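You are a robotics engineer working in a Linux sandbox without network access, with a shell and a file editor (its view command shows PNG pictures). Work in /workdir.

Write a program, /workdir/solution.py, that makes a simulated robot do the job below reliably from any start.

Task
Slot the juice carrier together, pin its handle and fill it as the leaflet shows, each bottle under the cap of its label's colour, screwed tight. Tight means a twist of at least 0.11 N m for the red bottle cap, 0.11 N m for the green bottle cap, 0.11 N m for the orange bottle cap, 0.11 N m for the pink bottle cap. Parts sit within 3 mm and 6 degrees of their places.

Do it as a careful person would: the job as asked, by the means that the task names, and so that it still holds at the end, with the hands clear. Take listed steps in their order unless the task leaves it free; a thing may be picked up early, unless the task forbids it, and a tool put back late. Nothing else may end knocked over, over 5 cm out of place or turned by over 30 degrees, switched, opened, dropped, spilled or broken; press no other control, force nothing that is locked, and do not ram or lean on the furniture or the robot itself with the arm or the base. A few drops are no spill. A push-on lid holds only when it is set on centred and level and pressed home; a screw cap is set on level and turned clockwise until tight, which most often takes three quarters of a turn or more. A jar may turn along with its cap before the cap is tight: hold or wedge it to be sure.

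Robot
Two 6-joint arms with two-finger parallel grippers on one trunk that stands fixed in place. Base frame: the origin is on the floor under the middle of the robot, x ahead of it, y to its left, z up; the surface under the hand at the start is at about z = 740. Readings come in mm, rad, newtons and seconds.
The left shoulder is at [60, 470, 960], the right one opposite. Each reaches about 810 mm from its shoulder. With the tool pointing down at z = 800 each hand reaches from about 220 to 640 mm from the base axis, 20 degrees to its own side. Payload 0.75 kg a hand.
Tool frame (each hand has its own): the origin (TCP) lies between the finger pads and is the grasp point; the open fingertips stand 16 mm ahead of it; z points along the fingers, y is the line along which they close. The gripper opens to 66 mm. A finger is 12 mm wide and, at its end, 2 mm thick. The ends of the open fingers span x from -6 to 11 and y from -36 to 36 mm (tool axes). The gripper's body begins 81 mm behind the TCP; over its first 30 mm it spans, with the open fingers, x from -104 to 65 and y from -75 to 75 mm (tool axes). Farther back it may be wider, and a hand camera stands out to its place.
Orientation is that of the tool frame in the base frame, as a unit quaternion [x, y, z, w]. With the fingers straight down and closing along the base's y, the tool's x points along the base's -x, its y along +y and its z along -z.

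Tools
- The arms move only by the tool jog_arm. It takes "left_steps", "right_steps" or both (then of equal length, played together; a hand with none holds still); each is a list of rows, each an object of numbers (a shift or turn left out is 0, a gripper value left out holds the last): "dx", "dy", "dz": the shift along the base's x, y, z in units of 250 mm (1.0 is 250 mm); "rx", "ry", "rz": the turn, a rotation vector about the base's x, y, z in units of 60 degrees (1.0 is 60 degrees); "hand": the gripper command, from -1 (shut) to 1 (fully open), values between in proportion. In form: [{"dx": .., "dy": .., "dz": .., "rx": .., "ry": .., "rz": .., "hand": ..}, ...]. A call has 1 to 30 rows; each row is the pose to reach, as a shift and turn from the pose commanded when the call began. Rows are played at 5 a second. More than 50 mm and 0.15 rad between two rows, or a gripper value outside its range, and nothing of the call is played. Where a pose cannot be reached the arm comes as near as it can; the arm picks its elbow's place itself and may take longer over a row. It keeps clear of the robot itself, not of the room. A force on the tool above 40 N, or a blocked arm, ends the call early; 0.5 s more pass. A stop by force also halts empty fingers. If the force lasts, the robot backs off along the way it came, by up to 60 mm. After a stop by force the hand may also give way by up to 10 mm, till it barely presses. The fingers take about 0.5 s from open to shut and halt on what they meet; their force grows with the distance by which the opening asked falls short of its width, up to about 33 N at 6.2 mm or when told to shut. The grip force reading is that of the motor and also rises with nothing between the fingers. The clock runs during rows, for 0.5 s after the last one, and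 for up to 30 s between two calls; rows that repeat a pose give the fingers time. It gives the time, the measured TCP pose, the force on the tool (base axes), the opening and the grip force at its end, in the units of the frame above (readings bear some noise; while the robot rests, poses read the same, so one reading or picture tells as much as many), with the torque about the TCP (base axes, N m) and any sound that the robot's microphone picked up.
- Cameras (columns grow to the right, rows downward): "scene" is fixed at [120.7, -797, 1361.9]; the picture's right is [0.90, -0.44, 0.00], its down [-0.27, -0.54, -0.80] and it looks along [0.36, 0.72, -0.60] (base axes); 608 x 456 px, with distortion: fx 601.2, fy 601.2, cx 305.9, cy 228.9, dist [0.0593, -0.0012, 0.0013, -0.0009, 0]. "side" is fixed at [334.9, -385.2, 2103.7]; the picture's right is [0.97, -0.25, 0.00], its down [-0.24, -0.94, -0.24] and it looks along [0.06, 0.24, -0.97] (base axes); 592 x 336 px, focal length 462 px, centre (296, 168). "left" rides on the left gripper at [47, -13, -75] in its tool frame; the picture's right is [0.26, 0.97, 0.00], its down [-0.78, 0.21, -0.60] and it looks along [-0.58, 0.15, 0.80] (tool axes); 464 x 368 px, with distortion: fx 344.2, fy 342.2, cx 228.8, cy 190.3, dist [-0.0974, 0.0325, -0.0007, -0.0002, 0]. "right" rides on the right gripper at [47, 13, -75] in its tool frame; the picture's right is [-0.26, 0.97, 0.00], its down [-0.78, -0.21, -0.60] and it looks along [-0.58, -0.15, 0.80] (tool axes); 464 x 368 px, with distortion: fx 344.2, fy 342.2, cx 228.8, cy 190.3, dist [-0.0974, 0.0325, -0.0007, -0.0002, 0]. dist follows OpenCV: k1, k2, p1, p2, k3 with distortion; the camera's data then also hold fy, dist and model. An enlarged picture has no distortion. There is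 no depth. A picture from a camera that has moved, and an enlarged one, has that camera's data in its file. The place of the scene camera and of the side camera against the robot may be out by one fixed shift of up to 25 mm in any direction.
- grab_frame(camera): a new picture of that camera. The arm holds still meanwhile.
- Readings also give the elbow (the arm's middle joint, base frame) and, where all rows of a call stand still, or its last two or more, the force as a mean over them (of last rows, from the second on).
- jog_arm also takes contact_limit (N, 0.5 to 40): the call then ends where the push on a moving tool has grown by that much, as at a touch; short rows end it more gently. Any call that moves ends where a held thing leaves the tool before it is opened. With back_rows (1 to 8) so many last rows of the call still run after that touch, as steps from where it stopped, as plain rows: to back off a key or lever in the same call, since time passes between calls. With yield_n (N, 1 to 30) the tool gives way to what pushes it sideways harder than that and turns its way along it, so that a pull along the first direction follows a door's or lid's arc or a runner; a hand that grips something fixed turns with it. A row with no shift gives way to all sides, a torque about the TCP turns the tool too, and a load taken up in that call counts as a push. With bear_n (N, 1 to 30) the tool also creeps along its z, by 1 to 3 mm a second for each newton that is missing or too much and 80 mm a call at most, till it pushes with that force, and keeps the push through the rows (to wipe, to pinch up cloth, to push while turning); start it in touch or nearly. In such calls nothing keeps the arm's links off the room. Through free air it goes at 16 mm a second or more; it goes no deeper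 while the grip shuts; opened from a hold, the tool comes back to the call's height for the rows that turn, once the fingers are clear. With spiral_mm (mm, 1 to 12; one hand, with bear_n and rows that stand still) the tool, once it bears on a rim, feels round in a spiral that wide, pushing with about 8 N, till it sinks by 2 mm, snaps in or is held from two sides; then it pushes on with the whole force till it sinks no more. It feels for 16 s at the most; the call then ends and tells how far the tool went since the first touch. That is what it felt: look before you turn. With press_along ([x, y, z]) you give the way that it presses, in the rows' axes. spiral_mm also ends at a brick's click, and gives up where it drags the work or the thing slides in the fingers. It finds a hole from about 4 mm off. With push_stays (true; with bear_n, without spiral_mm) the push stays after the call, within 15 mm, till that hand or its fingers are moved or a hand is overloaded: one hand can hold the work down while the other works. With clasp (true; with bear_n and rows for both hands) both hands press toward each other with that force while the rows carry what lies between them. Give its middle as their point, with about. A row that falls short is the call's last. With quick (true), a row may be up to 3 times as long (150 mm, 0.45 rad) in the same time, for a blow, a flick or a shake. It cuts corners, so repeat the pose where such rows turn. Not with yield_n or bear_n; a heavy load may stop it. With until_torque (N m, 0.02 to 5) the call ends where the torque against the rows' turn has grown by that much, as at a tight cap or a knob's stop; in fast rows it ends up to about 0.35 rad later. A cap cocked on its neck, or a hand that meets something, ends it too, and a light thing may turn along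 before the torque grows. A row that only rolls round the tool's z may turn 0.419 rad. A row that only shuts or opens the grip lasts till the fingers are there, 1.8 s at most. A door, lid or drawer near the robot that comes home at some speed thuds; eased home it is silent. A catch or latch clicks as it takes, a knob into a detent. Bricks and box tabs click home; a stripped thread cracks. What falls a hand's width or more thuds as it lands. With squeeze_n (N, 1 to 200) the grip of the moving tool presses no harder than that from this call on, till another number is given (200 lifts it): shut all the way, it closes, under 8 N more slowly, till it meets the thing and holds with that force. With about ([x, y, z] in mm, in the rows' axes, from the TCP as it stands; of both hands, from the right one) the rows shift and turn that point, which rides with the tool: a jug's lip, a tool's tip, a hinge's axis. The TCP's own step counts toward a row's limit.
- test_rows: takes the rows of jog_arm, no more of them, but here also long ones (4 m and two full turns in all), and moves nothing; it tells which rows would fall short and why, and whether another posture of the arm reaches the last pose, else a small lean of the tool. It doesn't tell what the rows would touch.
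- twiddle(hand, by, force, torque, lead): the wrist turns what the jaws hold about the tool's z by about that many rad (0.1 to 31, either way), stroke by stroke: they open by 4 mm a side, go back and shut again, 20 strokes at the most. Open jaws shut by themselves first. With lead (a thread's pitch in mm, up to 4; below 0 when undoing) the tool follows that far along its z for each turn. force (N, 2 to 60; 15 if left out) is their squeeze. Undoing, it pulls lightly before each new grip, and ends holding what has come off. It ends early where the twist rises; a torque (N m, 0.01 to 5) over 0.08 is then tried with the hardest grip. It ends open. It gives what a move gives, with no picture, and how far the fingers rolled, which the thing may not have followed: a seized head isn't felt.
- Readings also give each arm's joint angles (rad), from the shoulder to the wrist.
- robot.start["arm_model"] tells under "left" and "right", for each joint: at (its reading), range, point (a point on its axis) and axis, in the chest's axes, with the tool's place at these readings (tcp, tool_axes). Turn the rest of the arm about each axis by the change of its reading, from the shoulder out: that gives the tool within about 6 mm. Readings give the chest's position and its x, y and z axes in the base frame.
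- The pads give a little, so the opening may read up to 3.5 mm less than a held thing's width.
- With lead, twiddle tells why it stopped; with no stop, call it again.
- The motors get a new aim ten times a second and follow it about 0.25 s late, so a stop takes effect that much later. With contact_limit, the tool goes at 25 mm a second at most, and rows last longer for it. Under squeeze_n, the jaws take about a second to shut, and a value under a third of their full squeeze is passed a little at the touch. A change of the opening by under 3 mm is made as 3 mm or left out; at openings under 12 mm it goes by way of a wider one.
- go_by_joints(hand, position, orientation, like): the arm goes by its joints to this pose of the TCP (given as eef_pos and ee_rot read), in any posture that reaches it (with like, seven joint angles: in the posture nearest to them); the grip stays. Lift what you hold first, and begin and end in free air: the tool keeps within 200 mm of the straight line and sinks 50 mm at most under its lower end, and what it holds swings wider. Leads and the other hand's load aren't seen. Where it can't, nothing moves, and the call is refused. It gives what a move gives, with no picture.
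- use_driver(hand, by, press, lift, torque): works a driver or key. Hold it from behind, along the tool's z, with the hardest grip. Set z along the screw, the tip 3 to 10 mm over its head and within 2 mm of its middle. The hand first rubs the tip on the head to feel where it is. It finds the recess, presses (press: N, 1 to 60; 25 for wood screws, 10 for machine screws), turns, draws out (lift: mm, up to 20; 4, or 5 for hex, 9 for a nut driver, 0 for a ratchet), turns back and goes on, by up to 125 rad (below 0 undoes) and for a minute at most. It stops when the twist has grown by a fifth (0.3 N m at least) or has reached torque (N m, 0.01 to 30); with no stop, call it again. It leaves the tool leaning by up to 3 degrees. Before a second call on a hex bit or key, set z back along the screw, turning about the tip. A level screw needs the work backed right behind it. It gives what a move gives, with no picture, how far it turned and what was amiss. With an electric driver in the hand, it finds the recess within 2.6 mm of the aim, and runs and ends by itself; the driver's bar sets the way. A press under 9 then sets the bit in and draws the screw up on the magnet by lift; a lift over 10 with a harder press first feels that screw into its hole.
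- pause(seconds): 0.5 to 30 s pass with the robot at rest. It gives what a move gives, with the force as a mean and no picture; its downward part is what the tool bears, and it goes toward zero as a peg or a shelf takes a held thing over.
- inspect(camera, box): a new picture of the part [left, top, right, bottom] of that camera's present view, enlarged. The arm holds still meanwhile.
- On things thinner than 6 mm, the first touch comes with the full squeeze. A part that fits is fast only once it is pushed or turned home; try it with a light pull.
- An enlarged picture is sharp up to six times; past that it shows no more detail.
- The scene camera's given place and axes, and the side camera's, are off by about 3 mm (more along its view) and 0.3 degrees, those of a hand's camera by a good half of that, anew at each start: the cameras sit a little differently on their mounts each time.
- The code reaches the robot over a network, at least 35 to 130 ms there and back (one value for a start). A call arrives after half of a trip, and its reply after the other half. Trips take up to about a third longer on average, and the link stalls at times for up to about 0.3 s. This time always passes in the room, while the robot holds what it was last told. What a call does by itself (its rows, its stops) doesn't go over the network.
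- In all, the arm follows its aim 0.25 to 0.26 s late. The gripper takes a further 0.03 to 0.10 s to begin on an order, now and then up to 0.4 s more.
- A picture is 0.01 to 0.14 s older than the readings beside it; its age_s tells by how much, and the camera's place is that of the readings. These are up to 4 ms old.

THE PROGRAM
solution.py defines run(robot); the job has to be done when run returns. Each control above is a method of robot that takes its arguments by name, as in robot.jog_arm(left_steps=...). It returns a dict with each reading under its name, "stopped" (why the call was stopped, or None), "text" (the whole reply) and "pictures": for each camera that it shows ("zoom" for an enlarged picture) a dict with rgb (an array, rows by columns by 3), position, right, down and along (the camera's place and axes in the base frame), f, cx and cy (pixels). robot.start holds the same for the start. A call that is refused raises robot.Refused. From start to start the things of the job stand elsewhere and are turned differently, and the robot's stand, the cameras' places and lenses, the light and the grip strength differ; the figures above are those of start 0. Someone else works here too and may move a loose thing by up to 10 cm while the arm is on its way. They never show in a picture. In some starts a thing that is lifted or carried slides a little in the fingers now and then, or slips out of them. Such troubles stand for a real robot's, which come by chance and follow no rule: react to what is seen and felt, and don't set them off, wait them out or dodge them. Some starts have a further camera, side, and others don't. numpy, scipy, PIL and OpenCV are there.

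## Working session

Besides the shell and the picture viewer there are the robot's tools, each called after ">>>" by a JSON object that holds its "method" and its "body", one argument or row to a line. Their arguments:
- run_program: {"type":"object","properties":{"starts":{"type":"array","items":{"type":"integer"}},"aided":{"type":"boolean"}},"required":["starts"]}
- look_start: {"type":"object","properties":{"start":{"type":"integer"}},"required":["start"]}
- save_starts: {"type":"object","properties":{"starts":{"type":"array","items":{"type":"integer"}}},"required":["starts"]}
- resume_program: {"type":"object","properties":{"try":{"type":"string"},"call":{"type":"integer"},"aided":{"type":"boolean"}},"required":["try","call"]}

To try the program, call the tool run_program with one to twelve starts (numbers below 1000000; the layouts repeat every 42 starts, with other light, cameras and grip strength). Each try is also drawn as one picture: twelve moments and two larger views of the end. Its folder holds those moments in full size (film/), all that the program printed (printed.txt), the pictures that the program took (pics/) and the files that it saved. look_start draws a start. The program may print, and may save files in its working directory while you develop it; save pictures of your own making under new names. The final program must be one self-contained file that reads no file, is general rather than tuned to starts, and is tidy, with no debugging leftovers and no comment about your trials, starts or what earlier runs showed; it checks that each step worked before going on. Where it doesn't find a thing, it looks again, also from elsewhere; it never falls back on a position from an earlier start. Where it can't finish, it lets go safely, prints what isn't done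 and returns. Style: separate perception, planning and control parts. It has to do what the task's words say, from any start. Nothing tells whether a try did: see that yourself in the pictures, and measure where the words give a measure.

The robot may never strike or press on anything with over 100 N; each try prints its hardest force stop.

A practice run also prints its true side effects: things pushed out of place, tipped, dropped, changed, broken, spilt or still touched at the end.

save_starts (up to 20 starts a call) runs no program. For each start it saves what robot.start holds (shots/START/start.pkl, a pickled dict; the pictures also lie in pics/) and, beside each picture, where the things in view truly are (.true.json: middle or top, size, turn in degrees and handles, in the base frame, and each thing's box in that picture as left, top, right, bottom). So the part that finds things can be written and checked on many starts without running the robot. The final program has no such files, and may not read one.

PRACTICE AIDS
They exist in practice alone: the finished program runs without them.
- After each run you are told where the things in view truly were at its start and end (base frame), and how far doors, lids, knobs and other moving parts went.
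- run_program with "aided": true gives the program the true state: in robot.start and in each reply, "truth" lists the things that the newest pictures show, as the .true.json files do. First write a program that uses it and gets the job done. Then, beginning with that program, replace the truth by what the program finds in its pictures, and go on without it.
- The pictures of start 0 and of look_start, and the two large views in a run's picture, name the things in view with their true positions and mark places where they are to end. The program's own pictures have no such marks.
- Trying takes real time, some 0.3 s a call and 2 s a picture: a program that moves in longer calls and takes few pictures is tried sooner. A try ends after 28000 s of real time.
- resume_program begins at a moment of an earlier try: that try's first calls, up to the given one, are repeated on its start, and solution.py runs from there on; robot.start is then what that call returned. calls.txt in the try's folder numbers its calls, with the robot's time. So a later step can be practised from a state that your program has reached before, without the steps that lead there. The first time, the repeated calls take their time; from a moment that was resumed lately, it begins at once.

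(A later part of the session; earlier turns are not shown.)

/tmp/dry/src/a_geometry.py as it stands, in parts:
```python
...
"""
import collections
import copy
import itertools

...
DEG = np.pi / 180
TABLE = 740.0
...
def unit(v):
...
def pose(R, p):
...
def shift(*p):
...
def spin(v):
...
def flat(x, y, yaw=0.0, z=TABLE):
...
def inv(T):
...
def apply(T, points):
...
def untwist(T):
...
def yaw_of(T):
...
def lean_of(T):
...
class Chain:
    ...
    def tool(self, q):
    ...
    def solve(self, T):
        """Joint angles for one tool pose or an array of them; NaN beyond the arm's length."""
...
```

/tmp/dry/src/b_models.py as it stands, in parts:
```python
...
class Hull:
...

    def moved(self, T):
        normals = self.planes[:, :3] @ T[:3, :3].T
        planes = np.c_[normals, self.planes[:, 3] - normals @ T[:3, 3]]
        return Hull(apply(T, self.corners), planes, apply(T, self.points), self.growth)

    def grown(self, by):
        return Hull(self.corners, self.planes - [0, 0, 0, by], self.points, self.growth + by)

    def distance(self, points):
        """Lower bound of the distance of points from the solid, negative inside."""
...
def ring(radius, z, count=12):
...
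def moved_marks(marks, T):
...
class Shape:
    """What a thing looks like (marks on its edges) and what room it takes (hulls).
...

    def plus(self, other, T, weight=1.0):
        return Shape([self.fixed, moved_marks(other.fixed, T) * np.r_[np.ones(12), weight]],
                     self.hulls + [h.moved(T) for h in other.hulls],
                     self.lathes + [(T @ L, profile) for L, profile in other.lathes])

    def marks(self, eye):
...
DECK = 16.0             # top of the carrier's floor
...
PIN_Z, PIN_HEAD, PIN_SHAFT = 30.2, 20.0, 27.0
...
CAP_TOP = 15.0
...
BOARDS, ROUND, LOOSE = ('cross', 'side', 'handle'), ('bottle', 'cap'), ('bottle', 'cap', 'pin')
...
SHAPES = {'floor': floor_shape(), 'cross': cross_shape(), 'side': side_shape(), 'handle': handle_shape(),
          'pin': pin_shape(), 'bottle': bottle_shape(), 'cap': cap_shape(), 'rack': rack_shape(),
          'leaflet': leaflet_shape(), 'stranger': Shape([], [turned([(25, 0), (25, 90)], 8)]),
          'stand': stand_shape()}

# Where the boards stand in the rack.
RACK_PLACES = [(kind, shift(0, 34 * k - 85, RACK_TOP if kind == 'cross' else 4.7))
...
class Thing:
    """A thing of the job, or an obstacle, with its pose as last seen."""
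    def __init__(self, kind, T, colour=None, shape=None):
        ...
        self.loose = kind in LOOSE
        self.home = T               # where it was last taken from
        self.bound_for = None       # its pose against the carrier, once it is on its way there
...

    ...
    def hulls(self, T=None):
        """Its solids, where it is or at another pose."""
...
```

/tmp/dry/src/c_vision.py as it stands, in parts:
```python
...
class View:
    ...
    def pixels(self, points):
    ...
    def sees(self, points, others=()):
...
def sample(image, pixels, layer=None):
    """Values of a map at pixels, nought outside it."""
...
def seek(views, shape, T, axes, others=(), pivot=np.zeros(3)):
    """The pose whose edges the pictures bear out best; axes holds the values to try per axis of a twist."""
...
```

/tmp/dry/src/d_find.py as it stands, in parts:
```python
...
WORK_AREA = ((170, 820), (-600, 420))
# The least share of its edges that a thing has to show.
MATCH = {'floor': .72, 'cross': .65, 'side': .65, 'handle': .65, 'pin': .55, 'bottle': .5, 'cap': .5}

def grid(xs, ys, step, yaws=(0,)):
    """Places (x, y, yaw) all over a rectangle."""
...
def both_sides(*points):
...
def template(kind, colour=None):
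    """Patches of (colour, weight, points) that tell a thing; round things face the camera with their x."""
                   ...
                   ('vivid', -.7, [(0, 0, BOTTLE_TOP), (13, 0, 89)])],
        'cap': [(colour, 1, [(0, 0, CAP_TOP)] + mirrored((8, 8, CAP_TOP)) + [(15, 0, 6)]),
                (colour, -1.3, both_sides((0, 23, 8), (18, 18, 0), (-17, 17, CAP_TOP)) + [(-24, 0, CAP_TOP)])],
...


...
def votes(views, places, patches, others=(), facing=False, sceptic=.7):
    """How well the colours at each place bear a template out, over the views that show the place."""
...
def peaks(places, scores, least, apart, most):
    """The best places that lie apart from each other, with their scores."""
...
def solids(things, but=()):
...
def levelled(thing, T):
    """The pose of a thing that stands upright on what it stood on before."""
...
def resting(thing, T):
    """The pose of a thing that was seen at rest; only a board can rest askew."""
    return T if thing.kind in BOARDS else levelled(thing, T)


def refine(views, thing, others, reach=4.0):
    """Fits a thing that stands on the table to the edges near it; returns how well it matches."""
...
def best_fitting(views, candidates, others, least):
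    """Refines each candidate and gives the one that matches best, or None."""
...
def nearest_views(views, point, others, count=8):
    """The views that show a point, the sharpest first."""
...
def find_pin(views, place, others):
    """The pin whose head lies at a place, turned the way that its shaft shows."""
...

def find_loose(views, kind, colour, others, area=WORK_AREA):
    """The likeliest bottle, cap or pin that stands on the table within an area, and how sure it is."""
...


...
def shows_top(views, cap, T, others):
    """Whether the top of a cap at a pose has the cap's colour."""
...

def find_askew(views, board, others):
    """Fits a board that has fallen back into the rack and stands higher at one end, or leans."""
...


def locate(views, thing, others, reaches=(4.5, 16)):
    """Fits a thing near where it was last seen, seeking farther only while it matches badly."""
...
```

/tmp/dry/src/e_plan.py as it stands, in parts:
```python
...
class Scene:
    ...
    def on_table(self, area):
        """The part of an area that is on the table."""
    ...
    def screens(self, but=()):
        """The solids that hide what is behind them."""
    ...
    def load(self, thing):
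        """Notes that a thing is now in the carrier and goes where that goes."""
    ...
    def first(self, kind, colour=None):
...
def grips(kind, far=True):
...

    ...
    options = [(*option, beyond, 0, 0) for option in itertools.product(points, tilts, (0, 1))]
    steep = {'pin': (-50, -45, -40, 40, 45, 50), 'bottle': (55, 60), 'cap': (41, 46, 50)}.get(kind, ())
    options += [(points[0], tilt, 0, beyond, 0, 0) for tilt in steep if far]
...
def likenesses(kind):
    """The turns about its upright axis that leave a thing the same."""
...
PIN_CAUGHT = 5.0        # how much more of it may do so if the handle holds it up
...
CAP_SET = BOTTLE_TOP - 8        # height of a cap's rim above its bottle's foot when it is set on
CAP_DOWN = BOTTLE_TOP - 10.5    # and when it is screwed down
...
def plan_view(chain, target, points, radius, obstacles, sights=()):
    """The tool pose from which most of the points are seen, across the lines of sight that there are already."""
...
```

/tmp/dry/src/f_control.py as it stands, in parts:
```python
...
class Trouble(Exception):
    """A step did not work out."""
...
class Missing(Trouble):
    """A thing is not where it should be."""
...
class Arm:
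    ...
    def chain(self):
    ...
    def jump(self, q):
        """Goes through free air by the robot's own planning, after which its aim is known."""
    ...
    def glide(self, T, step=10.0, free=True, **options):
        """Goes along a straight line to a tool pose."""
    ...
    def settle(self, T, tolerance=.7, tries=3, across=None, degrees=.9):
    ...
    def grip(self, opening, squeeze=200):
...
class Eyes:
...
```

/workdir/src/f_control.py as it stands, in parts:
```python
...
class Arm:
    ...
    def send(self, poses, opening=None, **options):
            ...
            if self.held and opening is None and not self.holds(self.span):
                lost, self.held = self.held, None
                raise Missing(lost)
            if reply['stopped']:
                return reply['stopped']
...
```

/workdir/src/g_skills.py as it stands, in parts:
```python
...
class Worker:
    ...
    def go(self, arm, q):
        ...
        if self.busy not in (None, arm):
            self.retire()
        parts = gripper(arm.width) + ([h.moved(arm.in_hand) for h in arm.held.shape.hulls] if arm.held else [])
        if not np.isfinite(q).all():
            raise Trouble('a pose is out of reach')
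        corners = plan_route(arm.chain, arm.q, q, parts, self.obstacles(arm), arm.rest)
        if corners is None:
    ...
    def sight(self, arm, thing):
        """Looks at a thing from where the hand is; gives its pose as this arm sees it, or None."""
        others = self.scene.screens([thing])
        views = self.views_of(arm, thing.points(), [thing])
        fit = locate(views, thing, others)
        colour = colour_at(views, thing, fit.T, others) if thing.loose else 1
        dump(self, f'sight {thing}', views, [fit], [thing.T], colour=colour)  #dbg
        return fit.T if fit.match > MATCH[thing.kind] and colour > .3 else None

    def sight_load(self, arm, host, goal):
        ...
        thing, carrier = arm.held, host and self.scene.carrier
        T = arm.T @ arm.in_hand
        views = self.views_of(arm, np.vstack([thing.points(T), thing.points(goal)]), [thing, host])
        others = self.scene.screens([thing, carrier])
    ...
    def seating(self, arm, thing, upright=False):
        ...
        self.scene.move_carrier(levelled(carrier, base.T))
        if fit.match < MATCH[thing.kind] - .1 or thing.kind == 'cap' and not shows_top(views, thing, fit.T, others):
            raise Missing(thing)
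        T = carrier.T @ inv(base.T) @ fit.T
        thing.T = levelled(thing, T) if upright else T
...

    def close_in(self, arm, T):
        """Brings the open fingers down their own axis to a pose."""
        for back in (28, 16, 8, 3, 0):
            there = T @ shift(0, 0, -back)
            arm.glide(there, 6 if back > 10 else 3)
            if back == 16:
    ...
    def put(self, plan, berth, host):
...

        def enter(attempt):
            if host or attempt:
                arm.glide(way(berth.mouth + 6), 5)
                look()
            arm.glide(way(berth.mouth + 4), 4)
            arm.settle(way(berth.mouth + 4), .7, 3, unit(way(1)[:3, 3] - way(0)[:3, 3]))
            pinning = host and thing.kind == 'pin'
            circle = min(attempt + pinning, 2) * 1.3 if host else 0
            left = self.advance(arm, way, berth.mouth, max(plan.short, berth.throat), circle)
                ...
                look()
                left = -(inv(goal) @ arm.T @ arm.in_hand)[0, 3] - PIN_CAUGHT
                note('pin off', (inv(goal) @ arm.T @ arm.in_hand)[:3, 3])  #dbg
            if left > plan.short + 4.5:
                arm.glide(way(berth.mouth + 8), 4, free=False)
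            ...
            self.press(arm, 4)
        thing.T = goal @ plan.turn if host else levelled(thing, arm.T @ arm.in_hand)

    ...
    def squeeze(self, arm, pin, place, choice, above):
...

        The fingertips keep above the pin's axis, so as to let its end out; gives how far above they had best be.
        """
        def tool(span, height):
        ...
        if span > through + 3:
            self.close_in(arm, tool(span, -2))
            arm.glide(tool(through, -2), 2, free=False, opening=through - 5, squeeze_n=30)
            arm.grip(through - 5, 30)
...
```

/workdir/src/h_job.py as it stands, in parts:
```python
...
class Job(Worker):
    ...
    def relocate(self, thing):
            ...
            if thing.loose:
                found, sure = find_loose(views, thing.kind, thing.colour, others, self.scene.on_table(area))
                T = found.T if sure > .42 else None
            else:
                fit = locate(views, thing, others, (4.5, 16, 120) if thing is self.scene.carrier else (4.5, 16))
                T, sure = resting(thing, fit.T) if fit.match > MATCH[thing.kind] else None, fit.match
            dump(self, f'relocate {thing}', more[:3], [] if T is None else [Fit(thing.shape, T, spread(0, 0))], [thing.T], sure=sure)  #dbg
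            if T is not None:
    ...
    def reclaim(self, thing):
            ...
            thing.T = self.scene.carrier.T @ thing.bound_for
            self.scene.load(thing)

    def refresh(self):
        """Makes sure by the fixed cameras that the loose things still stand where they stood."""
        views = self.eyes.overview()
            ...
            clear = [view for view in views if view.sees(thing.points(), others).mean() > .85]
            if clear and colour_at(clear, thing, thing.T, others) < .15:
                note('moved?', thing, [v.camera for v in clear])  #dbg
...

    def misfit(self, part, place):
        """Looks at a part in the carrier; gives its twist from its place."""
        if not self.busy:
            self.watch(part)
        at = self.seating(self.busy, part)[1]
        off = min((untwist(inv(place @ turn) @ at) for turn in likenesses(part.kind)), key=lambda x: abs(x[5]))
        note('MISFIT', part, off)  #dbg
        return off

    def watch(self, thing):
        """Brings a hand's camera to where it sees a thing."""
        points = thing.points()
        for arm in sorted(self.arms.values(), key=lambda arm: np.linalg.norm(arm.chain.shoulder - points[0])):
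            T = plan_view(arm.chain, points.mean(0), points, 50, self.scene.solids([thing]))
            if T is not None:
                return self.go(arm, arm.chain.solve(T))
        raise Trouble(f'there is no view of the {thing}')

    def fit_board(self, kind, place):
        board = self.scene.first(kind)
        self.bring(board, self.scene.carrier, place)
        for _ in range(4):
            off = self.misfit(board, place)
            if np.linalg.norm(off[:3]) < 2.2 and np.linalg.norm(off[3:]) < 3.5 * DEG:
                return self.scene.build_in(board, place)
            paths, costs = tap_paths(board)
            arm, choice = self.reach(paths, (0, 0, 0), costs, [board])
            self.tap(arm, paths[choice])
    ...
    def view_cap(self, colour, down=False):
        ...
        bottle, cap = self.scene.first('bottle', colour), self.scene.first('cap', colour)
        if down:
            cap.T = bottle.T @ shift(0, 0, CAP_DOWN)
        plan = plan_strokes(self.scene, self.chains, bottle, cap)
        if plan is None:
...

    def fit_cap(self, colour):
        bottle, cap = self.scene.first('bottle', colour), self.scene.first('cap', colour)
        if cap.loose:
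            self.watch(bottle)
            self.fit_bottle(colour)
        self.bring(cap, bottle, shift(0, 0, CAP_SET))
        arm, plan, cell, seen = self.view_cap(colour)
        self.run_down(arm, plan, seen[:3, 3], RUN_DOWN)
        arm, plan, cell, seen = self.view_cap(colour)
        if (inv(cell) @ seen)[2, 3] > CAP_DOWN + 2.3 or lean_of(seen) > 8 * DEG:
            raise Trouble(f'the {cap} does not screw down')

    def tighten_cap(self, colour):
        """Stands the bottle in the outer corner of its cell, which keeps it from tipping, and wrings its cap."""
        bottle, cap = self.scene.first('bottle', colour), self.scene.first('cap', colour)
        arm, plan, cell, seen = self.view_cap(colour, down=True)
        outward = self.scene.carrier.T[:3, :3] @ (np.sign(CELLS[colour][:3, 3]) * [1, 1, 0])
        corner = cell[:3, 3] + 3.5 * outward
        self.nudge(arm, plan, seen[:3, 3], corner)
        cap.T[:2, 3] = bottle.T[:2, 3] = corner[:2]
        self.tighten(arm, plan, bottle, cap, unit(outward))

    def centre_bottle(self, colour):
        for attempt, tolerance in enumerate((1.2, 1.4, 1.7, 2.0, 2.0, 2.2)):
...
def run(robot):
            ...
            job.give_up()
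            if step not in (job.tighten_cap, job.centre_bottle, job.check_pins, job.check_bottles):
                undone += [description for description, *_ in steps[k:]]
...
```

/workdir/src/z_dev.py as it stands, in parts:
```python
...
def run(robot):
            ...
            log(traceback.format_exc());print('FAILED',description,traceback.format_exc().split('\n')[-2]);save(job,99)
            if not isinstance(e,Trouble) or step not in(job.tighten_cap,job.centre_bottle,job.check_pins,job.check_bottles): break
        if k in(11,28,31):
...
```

```bash
cd /workdir && sed -n 420,748p src/e_plan.py
```

```text
def top_grip(tilt, flip):
    """The lower corners of the fingertips on a cap's top."""
    return grip_at((4, 0, CAP_TOP + 6 * np.sin(tilt * DEG)), tilt, flip, 0)


def rocked(grip, angle):
    """A grip on a cap's top with its left fingertip raised and its right one lowered."""
    return shift(0, 0, CAP_TOP) @ spin(X * angle) @ shift(0, 0, -CAP_TOP) @ grip


def plan_strokes(scene, chains, bottle, cap):
    """The grips and the clockwise sweep with which a cap is best screwed down in its cell, or None."""
    step = 5 * DEG
    yaws = np.arange(72) * -step
    frames = np.array([flat(*bottle.T[:2, 3], yaw, bottle.T[2, 3] + CAP_DOWN) for yaw in yaws])
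    fixed, loose = scene.fixed([bottle, cap]), solids(scene.loose([bottle, cap]))
    best = None
    for side, tilt, flip in itertools.product(chains, (16, 22, 28, 34), (0, 1)):
        tools = frames @ rim_grip(tilt, flip)
        costs = np.maximum(risk(chains[side], tools, RIM_OPENING, fixed, loose),
                           chains[side].strain(tools @ shift(0, 0, -APPROACH)))
        rolls = chains[side].solve(tools)[:, 5]
        for length in range(4, 15):
            windows = (np.arange(72)[:, None] + np.arange(length + 1)) % 72
            total = costs[windows].max(1) + 12 / length + (tilt / 35) ** 2 + .2 * flip
            total[~(np.ptp(rolls[windows], axis=1) < 2.5)] = np.inf
            if total.min() < (best.cost if best else np.inf):
                best = Stroke(total.min(), side, rim_grip(tilt, flip), top_grip(tilt, flip), yaws[total.argmin()],
                              length * step)
    return best


# ------------------------------------------------------------------------ where to work

def job_cost(scene, chains, sites, options):
    """For each site, the least cost of a job; an option is (side, tool poses against the carrier, cost)."""
    best = np.full(len(sites), np.inf)
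    corners = np.vstack([hull.corners for hull in PALM])
    walls = [thing.hulls()[0] for thing in scene.all('stand', 'leaflet')]
    hand, strangers = gripper(40), solids(scene.all('stranger'))
    for side, tools, cost in sorted(options, key=lambda option: option[2]):
        rows = np.flatnonzero(best > cost + .05)
        costs = cost + chains[side].strain(sites[rows, None] @ tools).max(1)
        rows, costs = rows[costs < best[rows]], costs[costs < best[rows]]
        points = np.vstack([apply(T, corners) for T in tools]) @ sites[rows, :3, :3].swapaxes(1, 2)
        room = np.min([wall.distance(points + sites[rows, None, :3, 3]).min(1) for wall in walls], 0)
        room = np.minimum(room, 2 + 3 * clearance(hand, sites[rows, None] @ tools, strangers, 12).min(1))
        best[rows] = np.minimum(best[rows], costs + np.where(room > 4, 2 * np.exp(-room / 8), np.inf))
    return best


def board_options(scene, chains, board, place):
    holds, costs = grips(board.kind)
    berth = berth_for(board.kind, np.eye(4), place)
    options = []
    for side, chain in chains.items():
        picks = pick_costs(scene, chain, board, holds)[0].min(0) + costs
        options += [(side, berth.goals[0] @ turn @ berth.offsets[[0, -1]] @ holds[g], picks[g] - picks.min())
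                    for g in np.argsort(picks)[:10] if np.isfinite(picks[g]) for turn in likenesses(board.kind)]
    return options


def fetching(scene, chains, side, thing):
    """Cost of getting a thing into one hand, to which the other one may have to pass it."""
    grip = PIN_GRIP if thing.kind == 'pin' else grips(thing.kind)[0][6]
    tools = pick_path(thing.T @ likenesses(thing.kind) @ grip)
    if not thing.loose or np.isfinite(chains[side].strain(tools).max(0)).any():
        return 0.0
    return .8 if plan_parking(scene, chains, thing, [side], grip=grip, count=1) else 3.0


def path_options(paths, _, costs):
    return [(side, path, cost - costs.min()) for side in SIDES for path, cost in zip(paths, costs)]


def pin_options(scene, chains, place):
    """The three jobs at a pin: starting it, squeezing it home, and rolling it square."""
    berth = berth_for('pin', np.eye(4), place)
    jobs = [[(side, berth.goals[0] @ berth.offsets[[0, -1]] @ PIN_GRIP,
              min(fetching(scene, chains, side, pin) for pin in scene.pins_left())) for side in SIDES]]
    return jobs + [path_options(*squeeze_paths(place)), path_options(*square_paths(place))]


def cell_options(scene, chains, colour):
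    """The job at a cell: the ends of a stroke on its cap."""
    options = []
    for side in chains:
        handed = sum(fetching(scene, chains, side, scene.first(kind, colour)) for kind in ROUND)
        for tilt, flip in itertools.product((22, 34), (0, 1)):
            ends = [CELLS[colour] @ flat(0, 0, yaw * DEG, CAP_SET + up) @ rim_grip(tilt, flip)
                    for yaw, up in ((-24, 0), (24, 0), (0, 60))]
            options.append((side, np.array(ends), handed + (tilt - 22) / 25 + .2 * flip))
    return options


def jobs_ahead(scene, chains):
    """What is left to do at the carrier, in groups of jobs that are done at one site."""
    boards, groups = scene.all(*BOARDS), []
    if boards:
        things, jobs = [thing for thing in scene.things if not thing.loose], []
        for board, (_, place) in zip(boards, BOARD_PLACES[-len(boards):]):
            if board not in scene.cargo:
                jobs.append(board_options(scene.only(things), chains, board, place))
            things.remove(board)
        groups.append(jobs)
    groups += [pin_options(scene, chains, place) for place in PIN_PLACES[len(scene.pinned):]]
    filling = [cell_options(scene, chains, colour) for colour in CELLS]
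    return groups + [filling + [path_options(*square_paths(place)) for place in PIN_PLACES]]


def footprint(margin):
    return [block((-102 - margin, 102 + margin), (-68 - margin, 68 + margin), (0, 60), 12)]


def site_room(scene, sites):
    """Distance of the carrier at each site from the things that have to stay and from the table's edges."""
    corners = footprint(0)[0].corners @ sites[..., :3, :3].swapaxes(-1, -2) + sites[..., None, :3, 3]
    edges = np.minimum(corners[..., 0].min(-1) - scene.front, scene.left - corners[..., 1].max(-1))
    return np.minimum(edges, clearance(footprint(0), sites, solids(scene.all('rack', 'leaflet', 'stranger')), 30))


def crowding(scene, sites, margin):
    """For each loose thing, at which sites it would be in the way."""
    return {thing: clearance(footprint(0), sites, thing.hulls(), 80) < (margin if thing.kind == 'bottle' else 10)
            for thing in scene.loose()}


def trapped(scene, chains, site):
    """The loose things that would be hard to take beside the finished carrier at a site."""
    bare = scene.only(scene.all('rack', 'leaflet', 'stranger', 'stand'))
    beside = scene.only(bare.things + [Thing('carrier', site)])
    near = [thing for thing in scene.loose() if clearance(footprint(0), site, thing.hulls(), 90) < 90
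            or min(np.linalg.norm((thing.T[:3, 3] - chain.shoulder)[:2]) for chain in chains.values()) > 650]
    return [thing for thing in near if ease(beside, chains, thing) > ease(bare, chains, thing) + 1.2]


def rank_sites(scene, chains, now, later, margin, leave=False, count=8):
    """Some sites for the carrier, the best first; the present one is among them unless it has to be left.

    The jobs of now have to be within reach.  Each group of later jobs had better be, or it costs another move.
    """
    here = scene.carrier.T
    places = grid((scene.front + 75, 560), (-260, 200), 16, yaw_of(here) + np.arange(24) * 15 * DEG)
    sites = np.array([flat(*place) for place in places])
    sites = np.concatenate([[here], sites[site_room(scene, sites) > 13]])
    costs = np.zeros(len(sites))
    for options in now:
        costs += job_cost(scene, chains, sites, options)
        sites, costs = sites[np.isfinite(costs)], costs[np.isfinite(costs)]
    for group in later:
        extra = np.minimum(sum(job_cost(scene, chains, sites, options) for options in group), 99)
        costs += np.minimum(extra - extra.min(initial=.6 * len(group)), 1.5)
    shifts = np.linalg.norm(sites[:, :3, 3] - here[:3, 3], axis=1)
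    turns = np.abs(wrap(np.arctan2(sites[:, 1, 0], sites[:, 0, 0]) - yaw_of(here)))
    moves = 1.3 + shifts / 250 + turns / 1.5 + .7 * sum(crowding(scene, sites, margin).values())
    costs += np.where(shifts + turns > 1e-6, moves, 0)
    ranking = []
    for k in np.argsort(costs):
        if len(ranking) < count and not any(alike(sites[k], site, 30, 20) for site, _ in ranking + [(here, 0)] * leave):
            ranking.append((sites[k], costs[k]))
    stuck = {thing: .7 if np.isfinite(ease(scene, chains, thing)) else 5 for thing in scene.loose()}
    ranking.sort(key=lambda entry: entry[1] + sum(stuck[thing] for thing in trapped(scene, chains, entry[0])))
    return [site for site, _ in ranking]


Drag = collections.namedtuple('Drag', 'cost side grip opening sites blockers sweeps')


def carrier_grips(scene):
    """Grips on the handle once that is in, or else on a fork: poses against the carrier, costs, and opening."""
    if scene.all('handle'):
        options = list(itertools.product((-FORK_X, FORK_X), range(4), (0, 20, 35, 48), (0, 1)))
        holds = np.array([grip_at((x, 0, FORK_TOP - 11), tilt, flip, 9, k * np.pi / 2) for x, k, tilt, flip in options])
        costs, width = np.array([(tilt / 50) ** 2 + .2 * (k % 2) + .15 * flip for _, k, tilt, flip in options]), 38
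    else:
        holds, costs = grips('handle')
        holds, costs = np.concatenate(HANDLE_PLACE @ likenesses('handle')[:, None] @ holds), np.tile(costs, 2)
        width = 20
    room = clearance(gripper(width), pick_path(scene.carrier.T @ holds)[:4], solids([scene.carrier] + scene.cargo))
    return holds[room.min(0) > 1], costs[room.min(0) > 1], width


def drag_ways(here, site):
    """Ways over the table from one site to another, each as poses at most 12 mm and 6 degrees apart."""
    start = np.r_[here[:2, 3], yaw_of(here)]
    change = np.r_[site[:2, 3] - here[:2, 3], wrap(yaw_of(site) - yaw_of(here))]
    detours = [(0, 0)] + [(r * np.cos(a), r * np.sin(a)) for r in (35, 70) for a in np.arange(8) * np.pi / 4]
    for (first, last), detour in itertools.product(((.5, .5), (0, 0), (1, 1), (.2, .8)), detours):
        vias = [start + np.r_[change[:2] * share + detour, change[2] * turned]
                for share, turned in ((first, .5 * (first == .5)), (last, 1 - .5 * (first == .5)))]
        corners = [start] + vias + [start + change]
        legs = [np.linspace(a, b, int(np.ceil(np.abs((b - a) / [9, 9, .1]).max())) + 1)[1:]
                for a, b in zip(corners, corners[1:])]
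        yield np.array([flat(*place) for place in np.vstack([[start]] + legs)])


def plan_drag(scene, chains, site, margin):
    """A drag of the carrier to a site, or as far towards it as one grip goes; None where there is no way."""
    holds, hold_costs, width = carrier_grips(scene)
    ways = []
    for sites in drag_ways(scene.carrier.T, site):
        room = site_room(scene, sites)
        if (room > np.minimum(room[0] - 1 + np.arange(len(sites)), 9)).all():
            passing, ending = crowding(scene, sites, 14), crowding(scene, site, margin)
            blockers = [thing for thing in passing if passing[thing].any() or ending[thing]]
            ways.append((len(sites) / 25 + .7 * len(blockers), sites, blockers))
    best = None
    fixed, loose = scene.fixed([scene.carrier] + scene.cargo), scene.loose()
    for way_cost, sites, blockers in sorted(ways, key=lambda way: way[0])[:4 * bool(len(holds))]:
        rest = [thing for thing in loose if thing not in blockers]
        for side, chain in chains.items():
            tools = sites[:, None] @ holds
            costs = risk(chain, tools, width, fixed, solids(rest))
            costs[0] = risk(chain, pick_path(tools[0]), width, fixed, solids(rest)).max(0)
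            costs[1:][~(np.abs(np.diff(chain.solve(tools), axis=0)).max(-1) < .5)] = np.inf
            undone = 1 - np.arange(len(sites)) / max(len(sites) - 1, 1)
            costs = np.maximum.accumulate(costs) + hold_costs + way_cost + (2 * (undone > 0) + 6 * undone)[:, None]
            costs[:min(4, len(sites) - 1)] = np.inf
            end, g = np.unravel_index(costs.argmin(), costs.shape)
            if costs[end, g] < (best.cost if best else np.inf):
                sweeps = [(width, pick_path(tools[0, g])), (width, tools[:end + 1, g])]
                best = Drag(costs[end, g], side, holds[g], width, sites[:end + 1], blockers + in_the_way(sweeps, rest), sweeps)
    return best


# ------------------------------------------------------------------------ routes and viewpoints

def raised(chain, q, height):
    """Joints along a straight way of the tool upward, and towards the shoulder if need be."""
    T = chain.tool(q)
    inward = unit((chain.shoulder - T[:3, 3]) * [1, 1, 0])
    shares = np.linspace(0, 1, height // 36 + 2)
    for back in (0, 20, 45, 80):
        tools = np.array([shift(share * (Z * height + inward * back)) @ T for share in shares])
        if np.isfinite(chain.strain(tools[-1])) and np.abs(chain.solve(tools) - q).max() < 1.2:
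            return list(chain.solve(tools))
    return [q, q - [0, height / np.linalg.norm((T[:3, 3] - chain.shoulder)[:2]), 0, 0, 0, 0]]


def joint_line(chain, a, b, step):
    """Joint angles from a (left out) to b, with the tool moving by about a step or less between them."""
    sweep = np.abs(b - a) @ [450, 450, 400, 150, 200, 100]
    tools = [chain.tool(q) for q in np.linspace(a, b, int(sweep / 150) + 2)]
    longest = max(max(gap(A, B), 260 * np.linalg.norm(untwist(inv(A) @ B)[3:])) for A, B in zip(tools, tools[1:]))
    return np.linspace(a, b, int(longest * (len(tools) - 1) / step) + 2)[1:]


def plan_route(chain, start, end, parts, obstacles, rest):
    """Corners, in joint angles, of a way that keeps the solids of the hand clear; None if there is none."""
    lifts = [(0, 0), (30, 30), (70, 0), (0, 70), (70, 70), (130, 50), (50, 130), (130, 130), (200, 120), (120, 200)]
    ways = [(a, [], b) for a, b in lifts]
    ways += [(h, raised(chain, (start + end) / 2, 2 * h)[-1:], h) for h in (50, 110)]
    ways += [(h, [rest], h) for h in (0, 70, 150)]
    best, best_slack = None, -12
    for up, vias, down in ways:
        corners = [start]
        for q in raised(chain, start, up) + vias + raised(chain, end, down)[::-1]:
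            if np.abs(q - corners[-1]).max() > 1e-6:
                corners.append(q)
        line = [start] + [q for a, b in zip(corners, corners[1:]) for q in joint_line(chain, a, b, 14)]
        poses = np.array([chain.tool(q) for q in line])
        room = np.minimum(clearance(parts, poses, obstacles, 22), height_of(parts, poses))
        travel = np.r_[0, np.cumsum(np.linalg.norm(np.diff(poses[:, :3, 3], axis=0), axis=1))]
        need = np.minimum(np.minimum(room[0] + .15 * travel, room[-1] + .15 * (travel[-1] - travel)) - 1.5, 20)
        slack = (room - need).min()
        if slack >= 0:
            return corners[1:]
        if slack > best_slack and room.min() > min(room[0], room[-1], 5) - 2:
            best, best_slack = corners[1:], slack
    return best


def viewpoints(chain, target, distances, obstacles):
    """Tool poses, well within reach and clear of things, from which the hand's camera sees a point; their strain."""
    outward = np.arctan2(*(target - chain.shoulder)[1::-1])
    poses = np.array([chain.looking_at(target, outward + azimuth * DEG, tilt * DEG, distance, roll * DEG)
                      for azimuth in range(-100, 101, 20) for tilt in (-30, -12, 6, 24, 42)
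                      for distance in distances for roll in (-45, 0, 45)])
    poses = poses[(chain.strain(poses) < .9) & (height_of(gripper(66), poses) > 45)]
    poses = poses[clearance(gripper(66), poses, obstacles, 35) >= 35]
    return poses, chain.strain(poses)


def plan_view(chain, target, points, radius, obstacles, sights=()):
    """The tool pose from which most of the points are seen, across the lines of sight that there are already."""
    poses, strain = viewpoints(chain, target, max(3.2 * radius, 200) * np.array([1, 1.35, 1.8]), obstacles)
    eyes = (poses @ chain.mount)[:, :3, 3]
    near = [hull for hull in obstacles if 0 < hull.distance(target) < 450]
    worth = np.exp(-.4 * strain) * np.linalg.norm(eyes - target, axis=1) ** -.4
    for sight in sights:
        worth *= .25 + np.linalg.norm(np.cross(unit(target - eyes), sight), axis=1)
    best, best_worth = None, 0
    for k in np.argsort(-worth)[:120]:
        if worth[k] > best_worth:
            seen = worth[k] * np.mean(~hidden(points, eyes[k], near)) ** 1.5
            if seen > best_worth:
                best, best_worth = poses[k], seen
    return best


def plan_calibration(chain, target, count):
    """Joint angles, as unlike each other as can be, from which the hand's camera sees a point from well above."""
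    poses, _ = viewpoints(chain, target, (290, 360, 430), [])
    poses = poses[(height_of(gripper(66), poses) > 185) & (poses[:, 0, 3] < 560)]
    joints, chosen = chain.solve(poses), []
    apart = -np.linalg.norm(joints - joints.mean(0), axis=1)
    while len(chosen) < min(count, len(joints)):
        chosen.append(joints[apart.argmax()])
        apart = np.min([np.linalg.norm((joints - q) * [2, 2, 1.5, 1, 1, .5], axis=1) for q in chosen], 0)
    return chosen


def takers_of(scene, chains, thing, berth):
    """The arms that reach a berth."""
    holds = (berth.holds or grips(thing.kind))[0]
    tools = (berth.goals[0] @ berth.offsets[[0, -1], None] @ likenesses(thing.kind))[:, :, None] @ holds
    costs = {side: risk(chain, tools, THICKNESS[thing.kind], scene.fixed([thing]), []).max(0).min()
             for side, chain in chains.items()}
    return [side for side in chains if costs[side] < min(costs.values()) + 1]


def plan_rest(chain, eyes):
    """Joint angles of the folded arm that least hide the table from the fixed cameras."""
    points = np.c_[grid((250, 600), (-350, 300), 50)[:, :2], np.full(8 * 14, TABLE + 20)]
    postures = [np.array([waist, -.75, 2.26, 0, 1.41, 0]) for waist in (.4, 0, .8, -.5, 1.2, -1)]
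    covered = [sum(hidden(points, eye, arm_solids(chain, q, 66)).sum() for eye in eyes) + 2 * k
               for k, q in enumerate(postures)]
    return postures[np.argmin(covered)]
```

```bash
cd /workdir && cp -r src src_042 && cat > /tmp/e1.py <<'EOF'
import sys
sys.path[:0]=['/workdir']
from ed import *
# ---------------- models
sub('b_models.py','''    def plus(self, other, T, weight=1.0):
        return Shape([self.fixed, moved_marks(other.fixed, T) * np.r_[np.ones(12), weight]],
                     self.hulls + [h.moved(T) for h in other.hulls],
                     self.lathes + [(T @ L, profile) for L, profile in other.lathes])
''','''    def moved(self, T):
        return Shape([moved_marks(self.fixed, T)], [h.moved(T) for h in self.hulls],
                     [(T @ L, profile) for L, profile in self.lathes])

    def plus(self, other, T, weight=1.0):
        other = other.moved(T)
        return Shape([self.fixed, other.fixed * np.r_[np.ones(12), weight]], self.hulls + other.hulls,
                     self.lathes + other.lathes)
''')
sub('b_models.py','''# Where the boards stand in the rack.''','''# A bottle that has fallen over, in a level frame at the middle of its axis with x towards the neck.
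LYING = shift(-48, 0, 0) @ spin(Y * np.pi / 2)
SHAPES['fallen'] = SHAPES['bottle'].moved(LYING)

# Where the boards stand in the rack.''')
# ---------------- finding
sub('d_find.py',"""'bottle': .5, 'cap': .5}""","""'bottle': .5, 'fallen': .5, 'cap': .5}""")
sub('d_find.py',"""        'cap': [(colour, 1, [(0, 0, CAP_TOP)]""","""        'fallen': [(colour, 1, [(x, 0, 26) for x in (20, 14, 25, -38, -32)] + both_sides((16, 10, 26), (-36, 10, 26))),
                   (colour, -.5, [(-64, 0, 19)] + both_sides((20, 34, 19), (-30, 34, 19))),
                   ('vivid', -.7, [(42, 0, 21), (46, 0, 21)])],
        'cap': [(colour, 1, [(0, 0, CAP_TOP)]""")
sub('d_find.py','''    """The pose of a thing that was seen at rest; only a board can rest askew."""
    return T if thing.kind in BOARDS else levelled(thing, T)
''','''    """The pose of a thing that was seen at rest; only a board can rest askew, and only a bottle on its side."""
    return T if thing.kind in BOARDS or lean_of(T) > 1 else levelled(thing, T)


def model_of(thing):
    """A thing as it is fitted to pictures: a bottle that has fallen over is a shape of its own."""
    if thing.kind != 'bottle' or lean_of(thing.T) < 1:
        return thing
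    middle, axis = (thing.T @ inv(LYING))[:2, 3], thing.T[:3, 2]
    return Thing('fallen', flat(*middle, np.arctan2(axis[1], axis[0]), TABLE + 19), thing.colour)
''')
cut('d_find.py','def find_loose(','def find_askew(','''def find_fallen(views, place, colour, others):
    """The bottle that lies at a place, one way round or the other."""
    candidates = []
    for yaw in place[2] + np.array([0, np.pi]):
        T = flat(*place[:2], yaw, TABLE + 19)
        T = seek(views, SHAPES['fallen'], T, [steps(12, 3), steps(9, 3), 0, 0, 0, steps(.3, .06)], others)
        candidates.append(Thing('fallen', T, colour))
    return best_fitting(views, candidates, others, 0)


def find_loose(views, kind, colour, others, area=WORK_AREA):
    """The likeliest bottle, cap or pin that is on the table within an area, and how sure it is."""
    places = grid(*area, 6, np.arange(16) * np.pi / 8) if kind == 'fallen' else grid(*area, 4)
    scores = votes(views, places, template(kind, colour), others, kind != 'fallen')
    likely = np.flatnonzero(scores > .25)
    for hull in others:
        scores[likely[hull.distance(np.c_[places[likely, :2], np.full(len(likely), TABLE + 8)]) < 7]] = 0
    best = None, 0.0
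    for place, score in peaks(places, scores, .25, 25, 3):
        near = nearest_views(views, np.r_[place[:2], TABLE + (70 if kind == 'bottle' else 12)], others, 6)
        if kind == 'fallen':
            thing = find_fallen(near, place, colour, others)
        else:
            thing = find_pin(near, place, others) if kind == 'pin' else Thing(kind, flat(*place), colour)
        sure = score * refine(near, thing, others) if thing and near else 0
        if sure > best[1]:
            best = thing, sure
    return best


def find_again(views, thing, others, area):
    """The pose of a loose thing that has gone astray, or None; one camera alone cannot tell that a bottle lies."""
    found, sure = find_loose(views, thing.kind, thing.colour, others, area)
    note('sure', sure)  #dbg
    if thing.kind == 'bottle':
        fallen, surer = find_loose(views, 'fallen', thing.colour, others, area)
        note('fallen?', surer)  #dbg
        if surer > max(sure, .42):
            return fallen.T @ LYING if len({view.camera for view in views}) > 1 else None
    return found.T if sure > .42 else None


def colour_at(views, thing, T, others):
    """How well the colours at a place bear a loose thing out."""
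    place = np.r_[T[:2, 3], yaw_of(T)]
    return votes(views, place[None], template(thing.kind, thing.colour), others, thing.kind != 'fallen', .01)[0]


def shows_colour(views, thing, T, others):
    """Whether the top of a cap or of a pin's head, or the shoulder of a bottle, has its colour at a pose."""
    spots = {'cap': ring(8, CAP_TOP), 'pin': ring(4, 8), 'bottle': ring(16.5, 73, 24)}
    points, others = apply(T, spots[thing.kind]), list(others) + thing.hulls(T)
    shares = [view.colour(thing.colour or 'red', points[seen]).mean()
              for view in views if (seen := view.sees(points, others)).sum() > 2]
    note('top colour', *shares)  #dbg
    return max(shares, default=1) > .25


def bare_shaft(view, T):
    """How much of a pin's bright shaft shows before it ends or goes into a hole."""
    lengths = np.arange(7, PIN_SHAFT + 4)
    light = sample(view.image[..., 1], view.pixels(apply(T, [(PIN_HEAD / 2 + x, 0, 1.5) for x in lengths])))
    return lengths[(light[:-3] - light[3:]).argmax()] + 1.5


''')
# ---------------- planning
sub('e_plan.py',"'bottle': (55, 60), 'cap'","'bottle': (55, 60, 68, 76), 'cap'")
# ---------------- control
sub('f_control.py','''                lost, self.held = self.held, None
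''','''                lost, self.held = self.held, None
                lost.home = levelled(lost, self.T) if lost.loose else lost.home
''')
sub('b_models.py',"        self.home = T               # where it was last taken from","        self.home = T               # where to look for it first if it goes missing")
# ---------------- skills
sub('g_skills.py','''        others = self.scene.screens([thing])
        views = self.views_of(arm, thing.points(), [thing])
        fit = locate(views, thing, others)
        colour = colour_at(views, thing, fit.T, others) if thing.loose else 1
        dump(self, f'sight {thing}', views, [fit], [thing.T], colour=colour)  #dbg
        return fit.T if fit.match > MATCH[thing.kind] and colour > .3 else None
''','''        model, others = model_of(thing), self.scene.screens([thing])
        views = self.views_of(arm, thing.points(), [thing])
        fit = locate(views, model, others)
        colour = colour_at(views, model, fit.T, others) if thing.loose else 1
        dump(self, f'sight {thing}', views, [fit], [model.T], colour=colour)  #dbg
        return fit.T @ inv(model.T) @ thing.T if fit.match > MATCH[thing.kind] and colour > .3 else None
''')
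sub('g_skills.py','''        if fit.match < MATCH[thing.kind] - .1 or thing.kind == 'cap' and not shows_top(views, thing, fit.T, others):
            raise Missing(thing)
''','''        others += carrier.hulls(base.T)
        if fit.match < MATCH[thing.kind] - .1 or thing.kind in LOOSE and not shows_colour(views, thing, fit.T, others):
            raise Missing(thing)
''')
sub('g_skills.py','''    def close_in(self, arm, T):
        """Brings the open fingers down their own axis to a pose."""
        for back in (28, 16, 8, 3, 0):
            there = T @ shift(0, 0, -back)
''','''    def close_in(self, arm, T, first=None):
        """Brings the open fingers down their own axis to a pose; they may first make for another one beside it."""
        for back in (28, 16, 8, 3, 0) if first is None else (28, 16, 13, 8, 3, 0):
            there = (T if first is None or back < 16 else first) @ shift(0, 0, -back)
''')
sub('g_skills.py','''            self.close_in(arm, tool(span, -2))
''','''            self.close_in(arm, tool(np.clip(2 * span - 54, span, 67), -2), tool(min(span, 60), -2))
''')
sub('g_skills.py','''        The fingertips keep above the pin's axis, so as to let its end out; gives how far above they had best be.
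''','''        Once that finger is past the top of the fork it closes up to it, which leaves the other one more room.
        The fingertips keep above the pin's axis, so as to let its end out; gives how far above they had best be.
''')
sub('g_skills.py','''        def enter(attempt):
            if host or attempt:
                arm.glide(way(berth.mouth + 6), 5)
                look()
            arm.glide(way(berth.mouth + 4), 4)
            arm.settle(way(berth.mouth + 4), .7, 3, unit(way(1)[:3, 3] - way(0)[:3, 3]))
            pinning = host and thing.kind == 'pin'
''','''        def shaft():
            return bare_shaft(self.eyes.snap(arm.side), arm.T @ arm.in_hand)

        def enter(attempt):
            if host or attempt:
                arm.glide(way(berth.mouth + 6), 5)
                look()
            pinning = host and thing.kind == 'pin'
            bare = pinning and shaft()
            arm.glide(way(berth.mouth + 4), 4)
            arm.settle(way(berth.mouth + 4), .7, 3, unit(way(1)[:3, 3] - way(0)[:3, 3]))
''')
sub('g_skills.py','''                left = -(inv(goal) @ arm.T @ arm.in_hand)[0, 3] - PIN_CAUGHT
                note('pin off', (inv(goal) @ arm.T @ arm.in_hand)[:3, 3])  #dbg
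''','''                sunk = bare - shaft()
                left = -(inv(goal) @ arm.T @ arm.in_hand)[0, 3] - PIN_CAUGHT if sunk > 5.5 - attempt / 2 else np.inf
                note('pin off', (inv(goal) @ arm.T @ arm.in_hand)[:3, 3], 'sunk', sunk)  #dbg
''')
sub('g_skills.py',"thing.T = goal @ plan.turn if host else levelled(thing, arm.T @ arm.in_hand)",
 "T = arm.T @ arm.in_hand\n        thing.T = goal @ plan.turn if host else flat(*T[:2, 3], yaw_of(T), goal[2, 3])")
# ---------------- job
sub('h_job.py','''        self.retire()
        point, others = np.r_''','''        self.retire()
        for arm in self.arms.values():
            if arm.width < 20 and not arm.held:
                arm.grip(50)
        point, others = np.r_''')
sub('h_job.py','''                found, sure = find_loose(views, thing.kind, thing.colour, others, self.scene.on_table(area))
                T = found.T if sure > .42 else None
''','''                T = find_again(views, thing, others, self.scene.on_table(area))
''')
sub('h_job.py',"T, sure = resting(thing, fit.T) if fit.match > MATCH[thing.kind] else None, fit.match",
 "T = resting(thing, fit.T) if fit.match > MATCH[thing.kind] else None\n                note('match', fit.match)  #dbg")
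sub('h_job.py',"[thing.T], sure=sure)  #dbg","[thing.T])  #dbg")
sub('h_job.py','''            self.scene.load(thing)

    def refresh''','''            self.scene.load(thing)
            self.retire()

    def refresh''')
sub('h_job.py','''            if clear and colour_at(clear, thing, thing.T, others) < .15:''','''            model = model_of(thing)
            if clear and colour_at(clear, model, model.T, others) < .15:''')
cut('h_job.py','    def misfit(','    def fit_board(','''    def misfit(self, part, place):
        """Looks at a part in the carrier, from elsewhere if it is not seen at once; gives its twist from its place."""
        def look():
            at = self.seating(self.busy, part)[1]
            off = min((untwist(inv(place @ turn) @ at) for turn in likenesses(part.kind)), key=lambda x: abs(x[5]))
            note('MISFIT', part, off)  #dbg
            if part.kind == 'pin' and not -PIN_SHAFT < off[0] < 3:
                part.T = self.scene.carrier.T @ part.bound_for
                raise Missing(part)
            return off

        if self.busy:
            with contextlib.suppress(Missing):
                return look()
        self.watch(part)
        return look()

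    def watch(self, thing, sights=()):
        """Brings a hand's camera to where it sees a thing, across some lines of sight."""
        points = thing.points()
        for arm in sorted(self.arms.values(), key=lambda arm: np.linalg.norm(arm.chain.shoulder - points[0])):
            T = plan_view(arm.chain, points.mean(0), points, 50, self.scene.solids([thing]), sights)
            if T is not None:
                return self.go(arm, arm.chain.solve(T))
        raise Trouble(f'there is no view of the {thing}')

''')
sub('a_geometry.py','import collections\n','import collections\nimport contextlib\n')
sub('h_job.py','''        if down:
            cap.T = bottle.T @ shift(0, 0, CAP_DOWN)
''','''        if cap.loose:
            raise Trouble(f'the {cap} is not on its bottle')
        cap.T = bottle.T @ shift(0, 0, CAP_DOWN if down else CAP_SET)
''')
cut('h_job.py','    def fit_cap(','    def tighten_cap(','''    def fit_cap(self, colour):
        bottle, cap = self.scene.first('bottle', colour), self.scene.first('cap', colour)

        def is_down():
            cap.T = bottle.T @ shift(0, 0, CAP_DOWN + 1)
            at = self.seating(self.busy, cap)[1]
            note('down?', at[2, 3] - DECK - CAP_DOWN, lean_of(at) / DEG)  #dbg
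            bottle.T[:2, 3] = cap.T[:2, 3]
            return at[2, 3] - DECK < CAP_DOWN + 2.3 and lean_of(at) < 8 * DEG

        if cap.loose:
            self.watch(bottle)
            self.fit_bottle(colour)
        self.bring(cap, bottle, shift(0, 0, CAP_SET))
        arm, plan, cell, seen = self.view_cap(colour)
        height = np.clip(seen[2, 3] - cell[2, 3], CAP_DOWN, CAP_SET + 2)
        self.run_down(arm, plan, np.r_[seen[:2, 3], cell[2, 3] + height], RUN_DOWN)
        if not is_down():
            self.watch(cap, [Z, Z])
            if not is_down():
                raise Trouble(f'the {cap} does not screw down')

''')
sub('h_job.py','''        arm, plan, cell, seen = self.view_cap(colour, down=True)
        outward =''','''        if cap.loose:
            self.fit_cap(colour)
        arm, plan, cell, seen = self.view_cap(colour, down=True)
        outward =''')
sub('h_job.py',"if step not in (job.tighten_cap,","if step not in (job.fit_cap, job.tighten_cap,")
sub('z_dev.py',"step not in(job.tighten_cap,","step not in(job.fit_cap,job.tighten_cap,")
EOF
python /tmp/e1.py && cat ed.py && grep -n "colour_at\|shows_top" src/*.py && ls exp | tail -5 && cat exp/look66.py && grep -n "pink" runs/042_start67/log.txt | cut -c1-200 | head -30
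```

```text
def sub(f,a,b):
    f='/workdir/src/'+f;s=open(f).read();assert s.count(a)==1,(f,s.count(a),a[:80]);open(f,'w').write(s.replace(a,b))
def cut(f,a,b,new):
    "replace from the start of a up to the start of b (b=None: to the end)"
    f='/workdir/src/'+f;s=open(f).read();assert s.count(a)==1,(f,s.count(a),a[:80]);i=s.index(a);j=len(s) if b is None else s.index(b,i+1);open(f,'w').write(s[:i]+new+s[j:])
src/d_find.py:273:def colour_at(views, thing, T, others):
src/g_skills.py:107:        colour = colour_at(views, model, fit.T, others) if thing.loose else 1
src/h_job.py:221:            if clear and colour_at(clear, model, model.T, others) < .15:
e5.py
e6.py
look66.py
vis.py
x1.py
def experiment(job):
    arm=job.arms['right'];job.link.call('pause',seconds=.5)
    C=job.scene.carrier.T
    note('tip vs carrier',apply(inv(C)@arm.T,[[PAD,33,TIP],[PAD,-33,TIP]]),arm.width)
    pin=job.scene.cargo[0]
    views=job.views_of(arm,pin.points(),[pin],30)
    views.append(job.eyes.snap('right',[80,40,400,290]) if 0 else views[0])
    for i,v in enumerate(views): cv2.imwrite('x%d.png'%i,v.rgb[:,:,::-1])
    log(DEV['truth'].get('locking pin'),DEV['truth'].get('carrier floor'))
56:found pink bottle 0.65 [ 552.8 -327.5]
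60:found pink cap 0.81 [ 485.3 -312.1]
264:== step 14 standing the pink bottle in its cell call 606 t 844.3 real 906 peak MB 421 now 310 cpu 118
265:plan pink bottle (right 0.56 12.00 42 0.00 [])
266:#58 c613 sight pink bottle right+scene+side m0.81/283 [-1.7 1.3 1.0 | 0.0 0.3 0.0] sd [0.2 0.3 0.6] colour 0.87
270:TROUBLE 0 Missing('the pink bottle is not where it should be') 623 (follow) (send)
273:#60 c633 relocate pink bottle scene+side+scene sure 0.13
274:#61 c635 relocate pink bottle right sure 0.13
275:#62 c638 relocate pink bottle left sure 0.12
276:#63 c641 relocate pink bottle right sure 0.12
277:#64 c645 relocate pink bottle left sure 0.08
278:#65 c653 relocate pink bottle left+left+left sure 0.08
279:#66 c664 relocate pink bottle right+right+right sure 0.10
280:#67 c666 seat pink bottle right+side m0.48/112 [-0.6 7.4 -0.8 | 0.1 0.1 -0.0] sd [0.3 0.9 0.7] m0.97/1191 [1.9 -1.4 -1.3 | 0.1 -0.1 -0.0] sd [0.9 0.2 0.7]
281:MISFIT pink bottle [-2.0 5.4 0.3 | -0.0 -0.0 0.0]
297:moved? pink cap ['side']
298:#72 c719 relocate pink cap scene+side+scene m0.00/0 [-11.2 18.3 0.0 | 0.0 0.0 0.0] sd [0. 0. 0.] sure 0.46
356:== step 19 screwing the pink cap on call 979 t 1362.5 real 1460 peak MB 421 now 310 cpu 133
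357:#90 c983 seat pink bottle right+side m0.74/87 [-2.9 3.7 0.2 | -0.0 0.2 -0.2] sd [0.2 0.2 0.7] m0.92/1136 [0.1 0.5 0.0 | 0.2 -0.0 -0.2] sd [0.1 0.1 0.2]
358:MISFIT pink bottle [-4.6 8.9 0.1 | -0.0 -0.0 -0.0]
359:TROUBLE 0 Trouble('the pink bottle does not stand in its cell') 983 (fit_cap) (fit_bottle)
361:#92 c991 seat pink bottle right+side m0.56/132 [2.9 2.0 0.3 | 0.0 0.2 -0.1] sd [0.2 0.1 0.6] m0.95/1324 [1.5 1.0 0.1 | 0.3 -0.0 -0.1] sd [0.1 0.1 0.2]
362:MISFIT pink bottle [-0.9 9.4 0.2 | -0.0 -0.0 -0.0]
363:TROUBLE 1 Trouble('the pink bottle does not stand in its cell') 991 (fit_cap) (fit_bottle)
365:#94 c998 seat pink bottle right m0.65/58 [-5.3 -2.2 -0.1 | -0.1 0.3 -0.1] sd [0.2 0.2 0.7] m0.91/412 [1.4 1.4 -0.3 | 0.3 0.1 -0.1] sd [0.1 0.1 0.2]
366:MISFIT pink bottle [-4.9 5.6 0.3 | 0.0 -0.1 -0.0]
367:plan pink cap (right 1.32 0.00 46 0.00 [])
368:#95 c1004 sight pink cap right+scene m0.47/129 [10.6 6.1 -0.2 | -0.0 -0.0 0.0] sd [0.3 0.3 0.8] colour 0.52
369:#96 c1009 relocate pink cap scene+side+scene m0.00/0 [0.1 -0.1 0.0 | 0.0 0.0 0.0] sd [0. 0. 0.] sure 0.45
370:plan pink cap (right 1.32 0.00 46 0.00 [])
```

```bash
cd /workdir && sed -n 620,630p runs/042_start67/calls.txt | cut -c1-150; cat > exp/f67.py <<'EOF'
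def experiment(job):
    job.link.call('pause',seconds=.5)
    for arm in job.arms.values(): arm.jump(arm.rest)
    job.busy=None
    try: job.carry_out(job.fit_bottle,'pink')
    except Exception: log(traceback.format_exc())
    job.retire();audit(job)
EOF
python build.py dev 99 runs/042_start67/ck14.bin exp/f67.py
```

```text
620 858.8 s jog_arm
621 860.5 s jog_arm
622 861.9 s jog_arm
623 863.9 s jog_arm
624 866.9 s jog_arm
625 867.7 s go_by_joints
626 867.8 s grab_frame
627 867.9 s grab_frame
628 867.9 s inspect
629 868.0 s inspect
630 868.6 s grab_frame
step, call: (14, 606)
```

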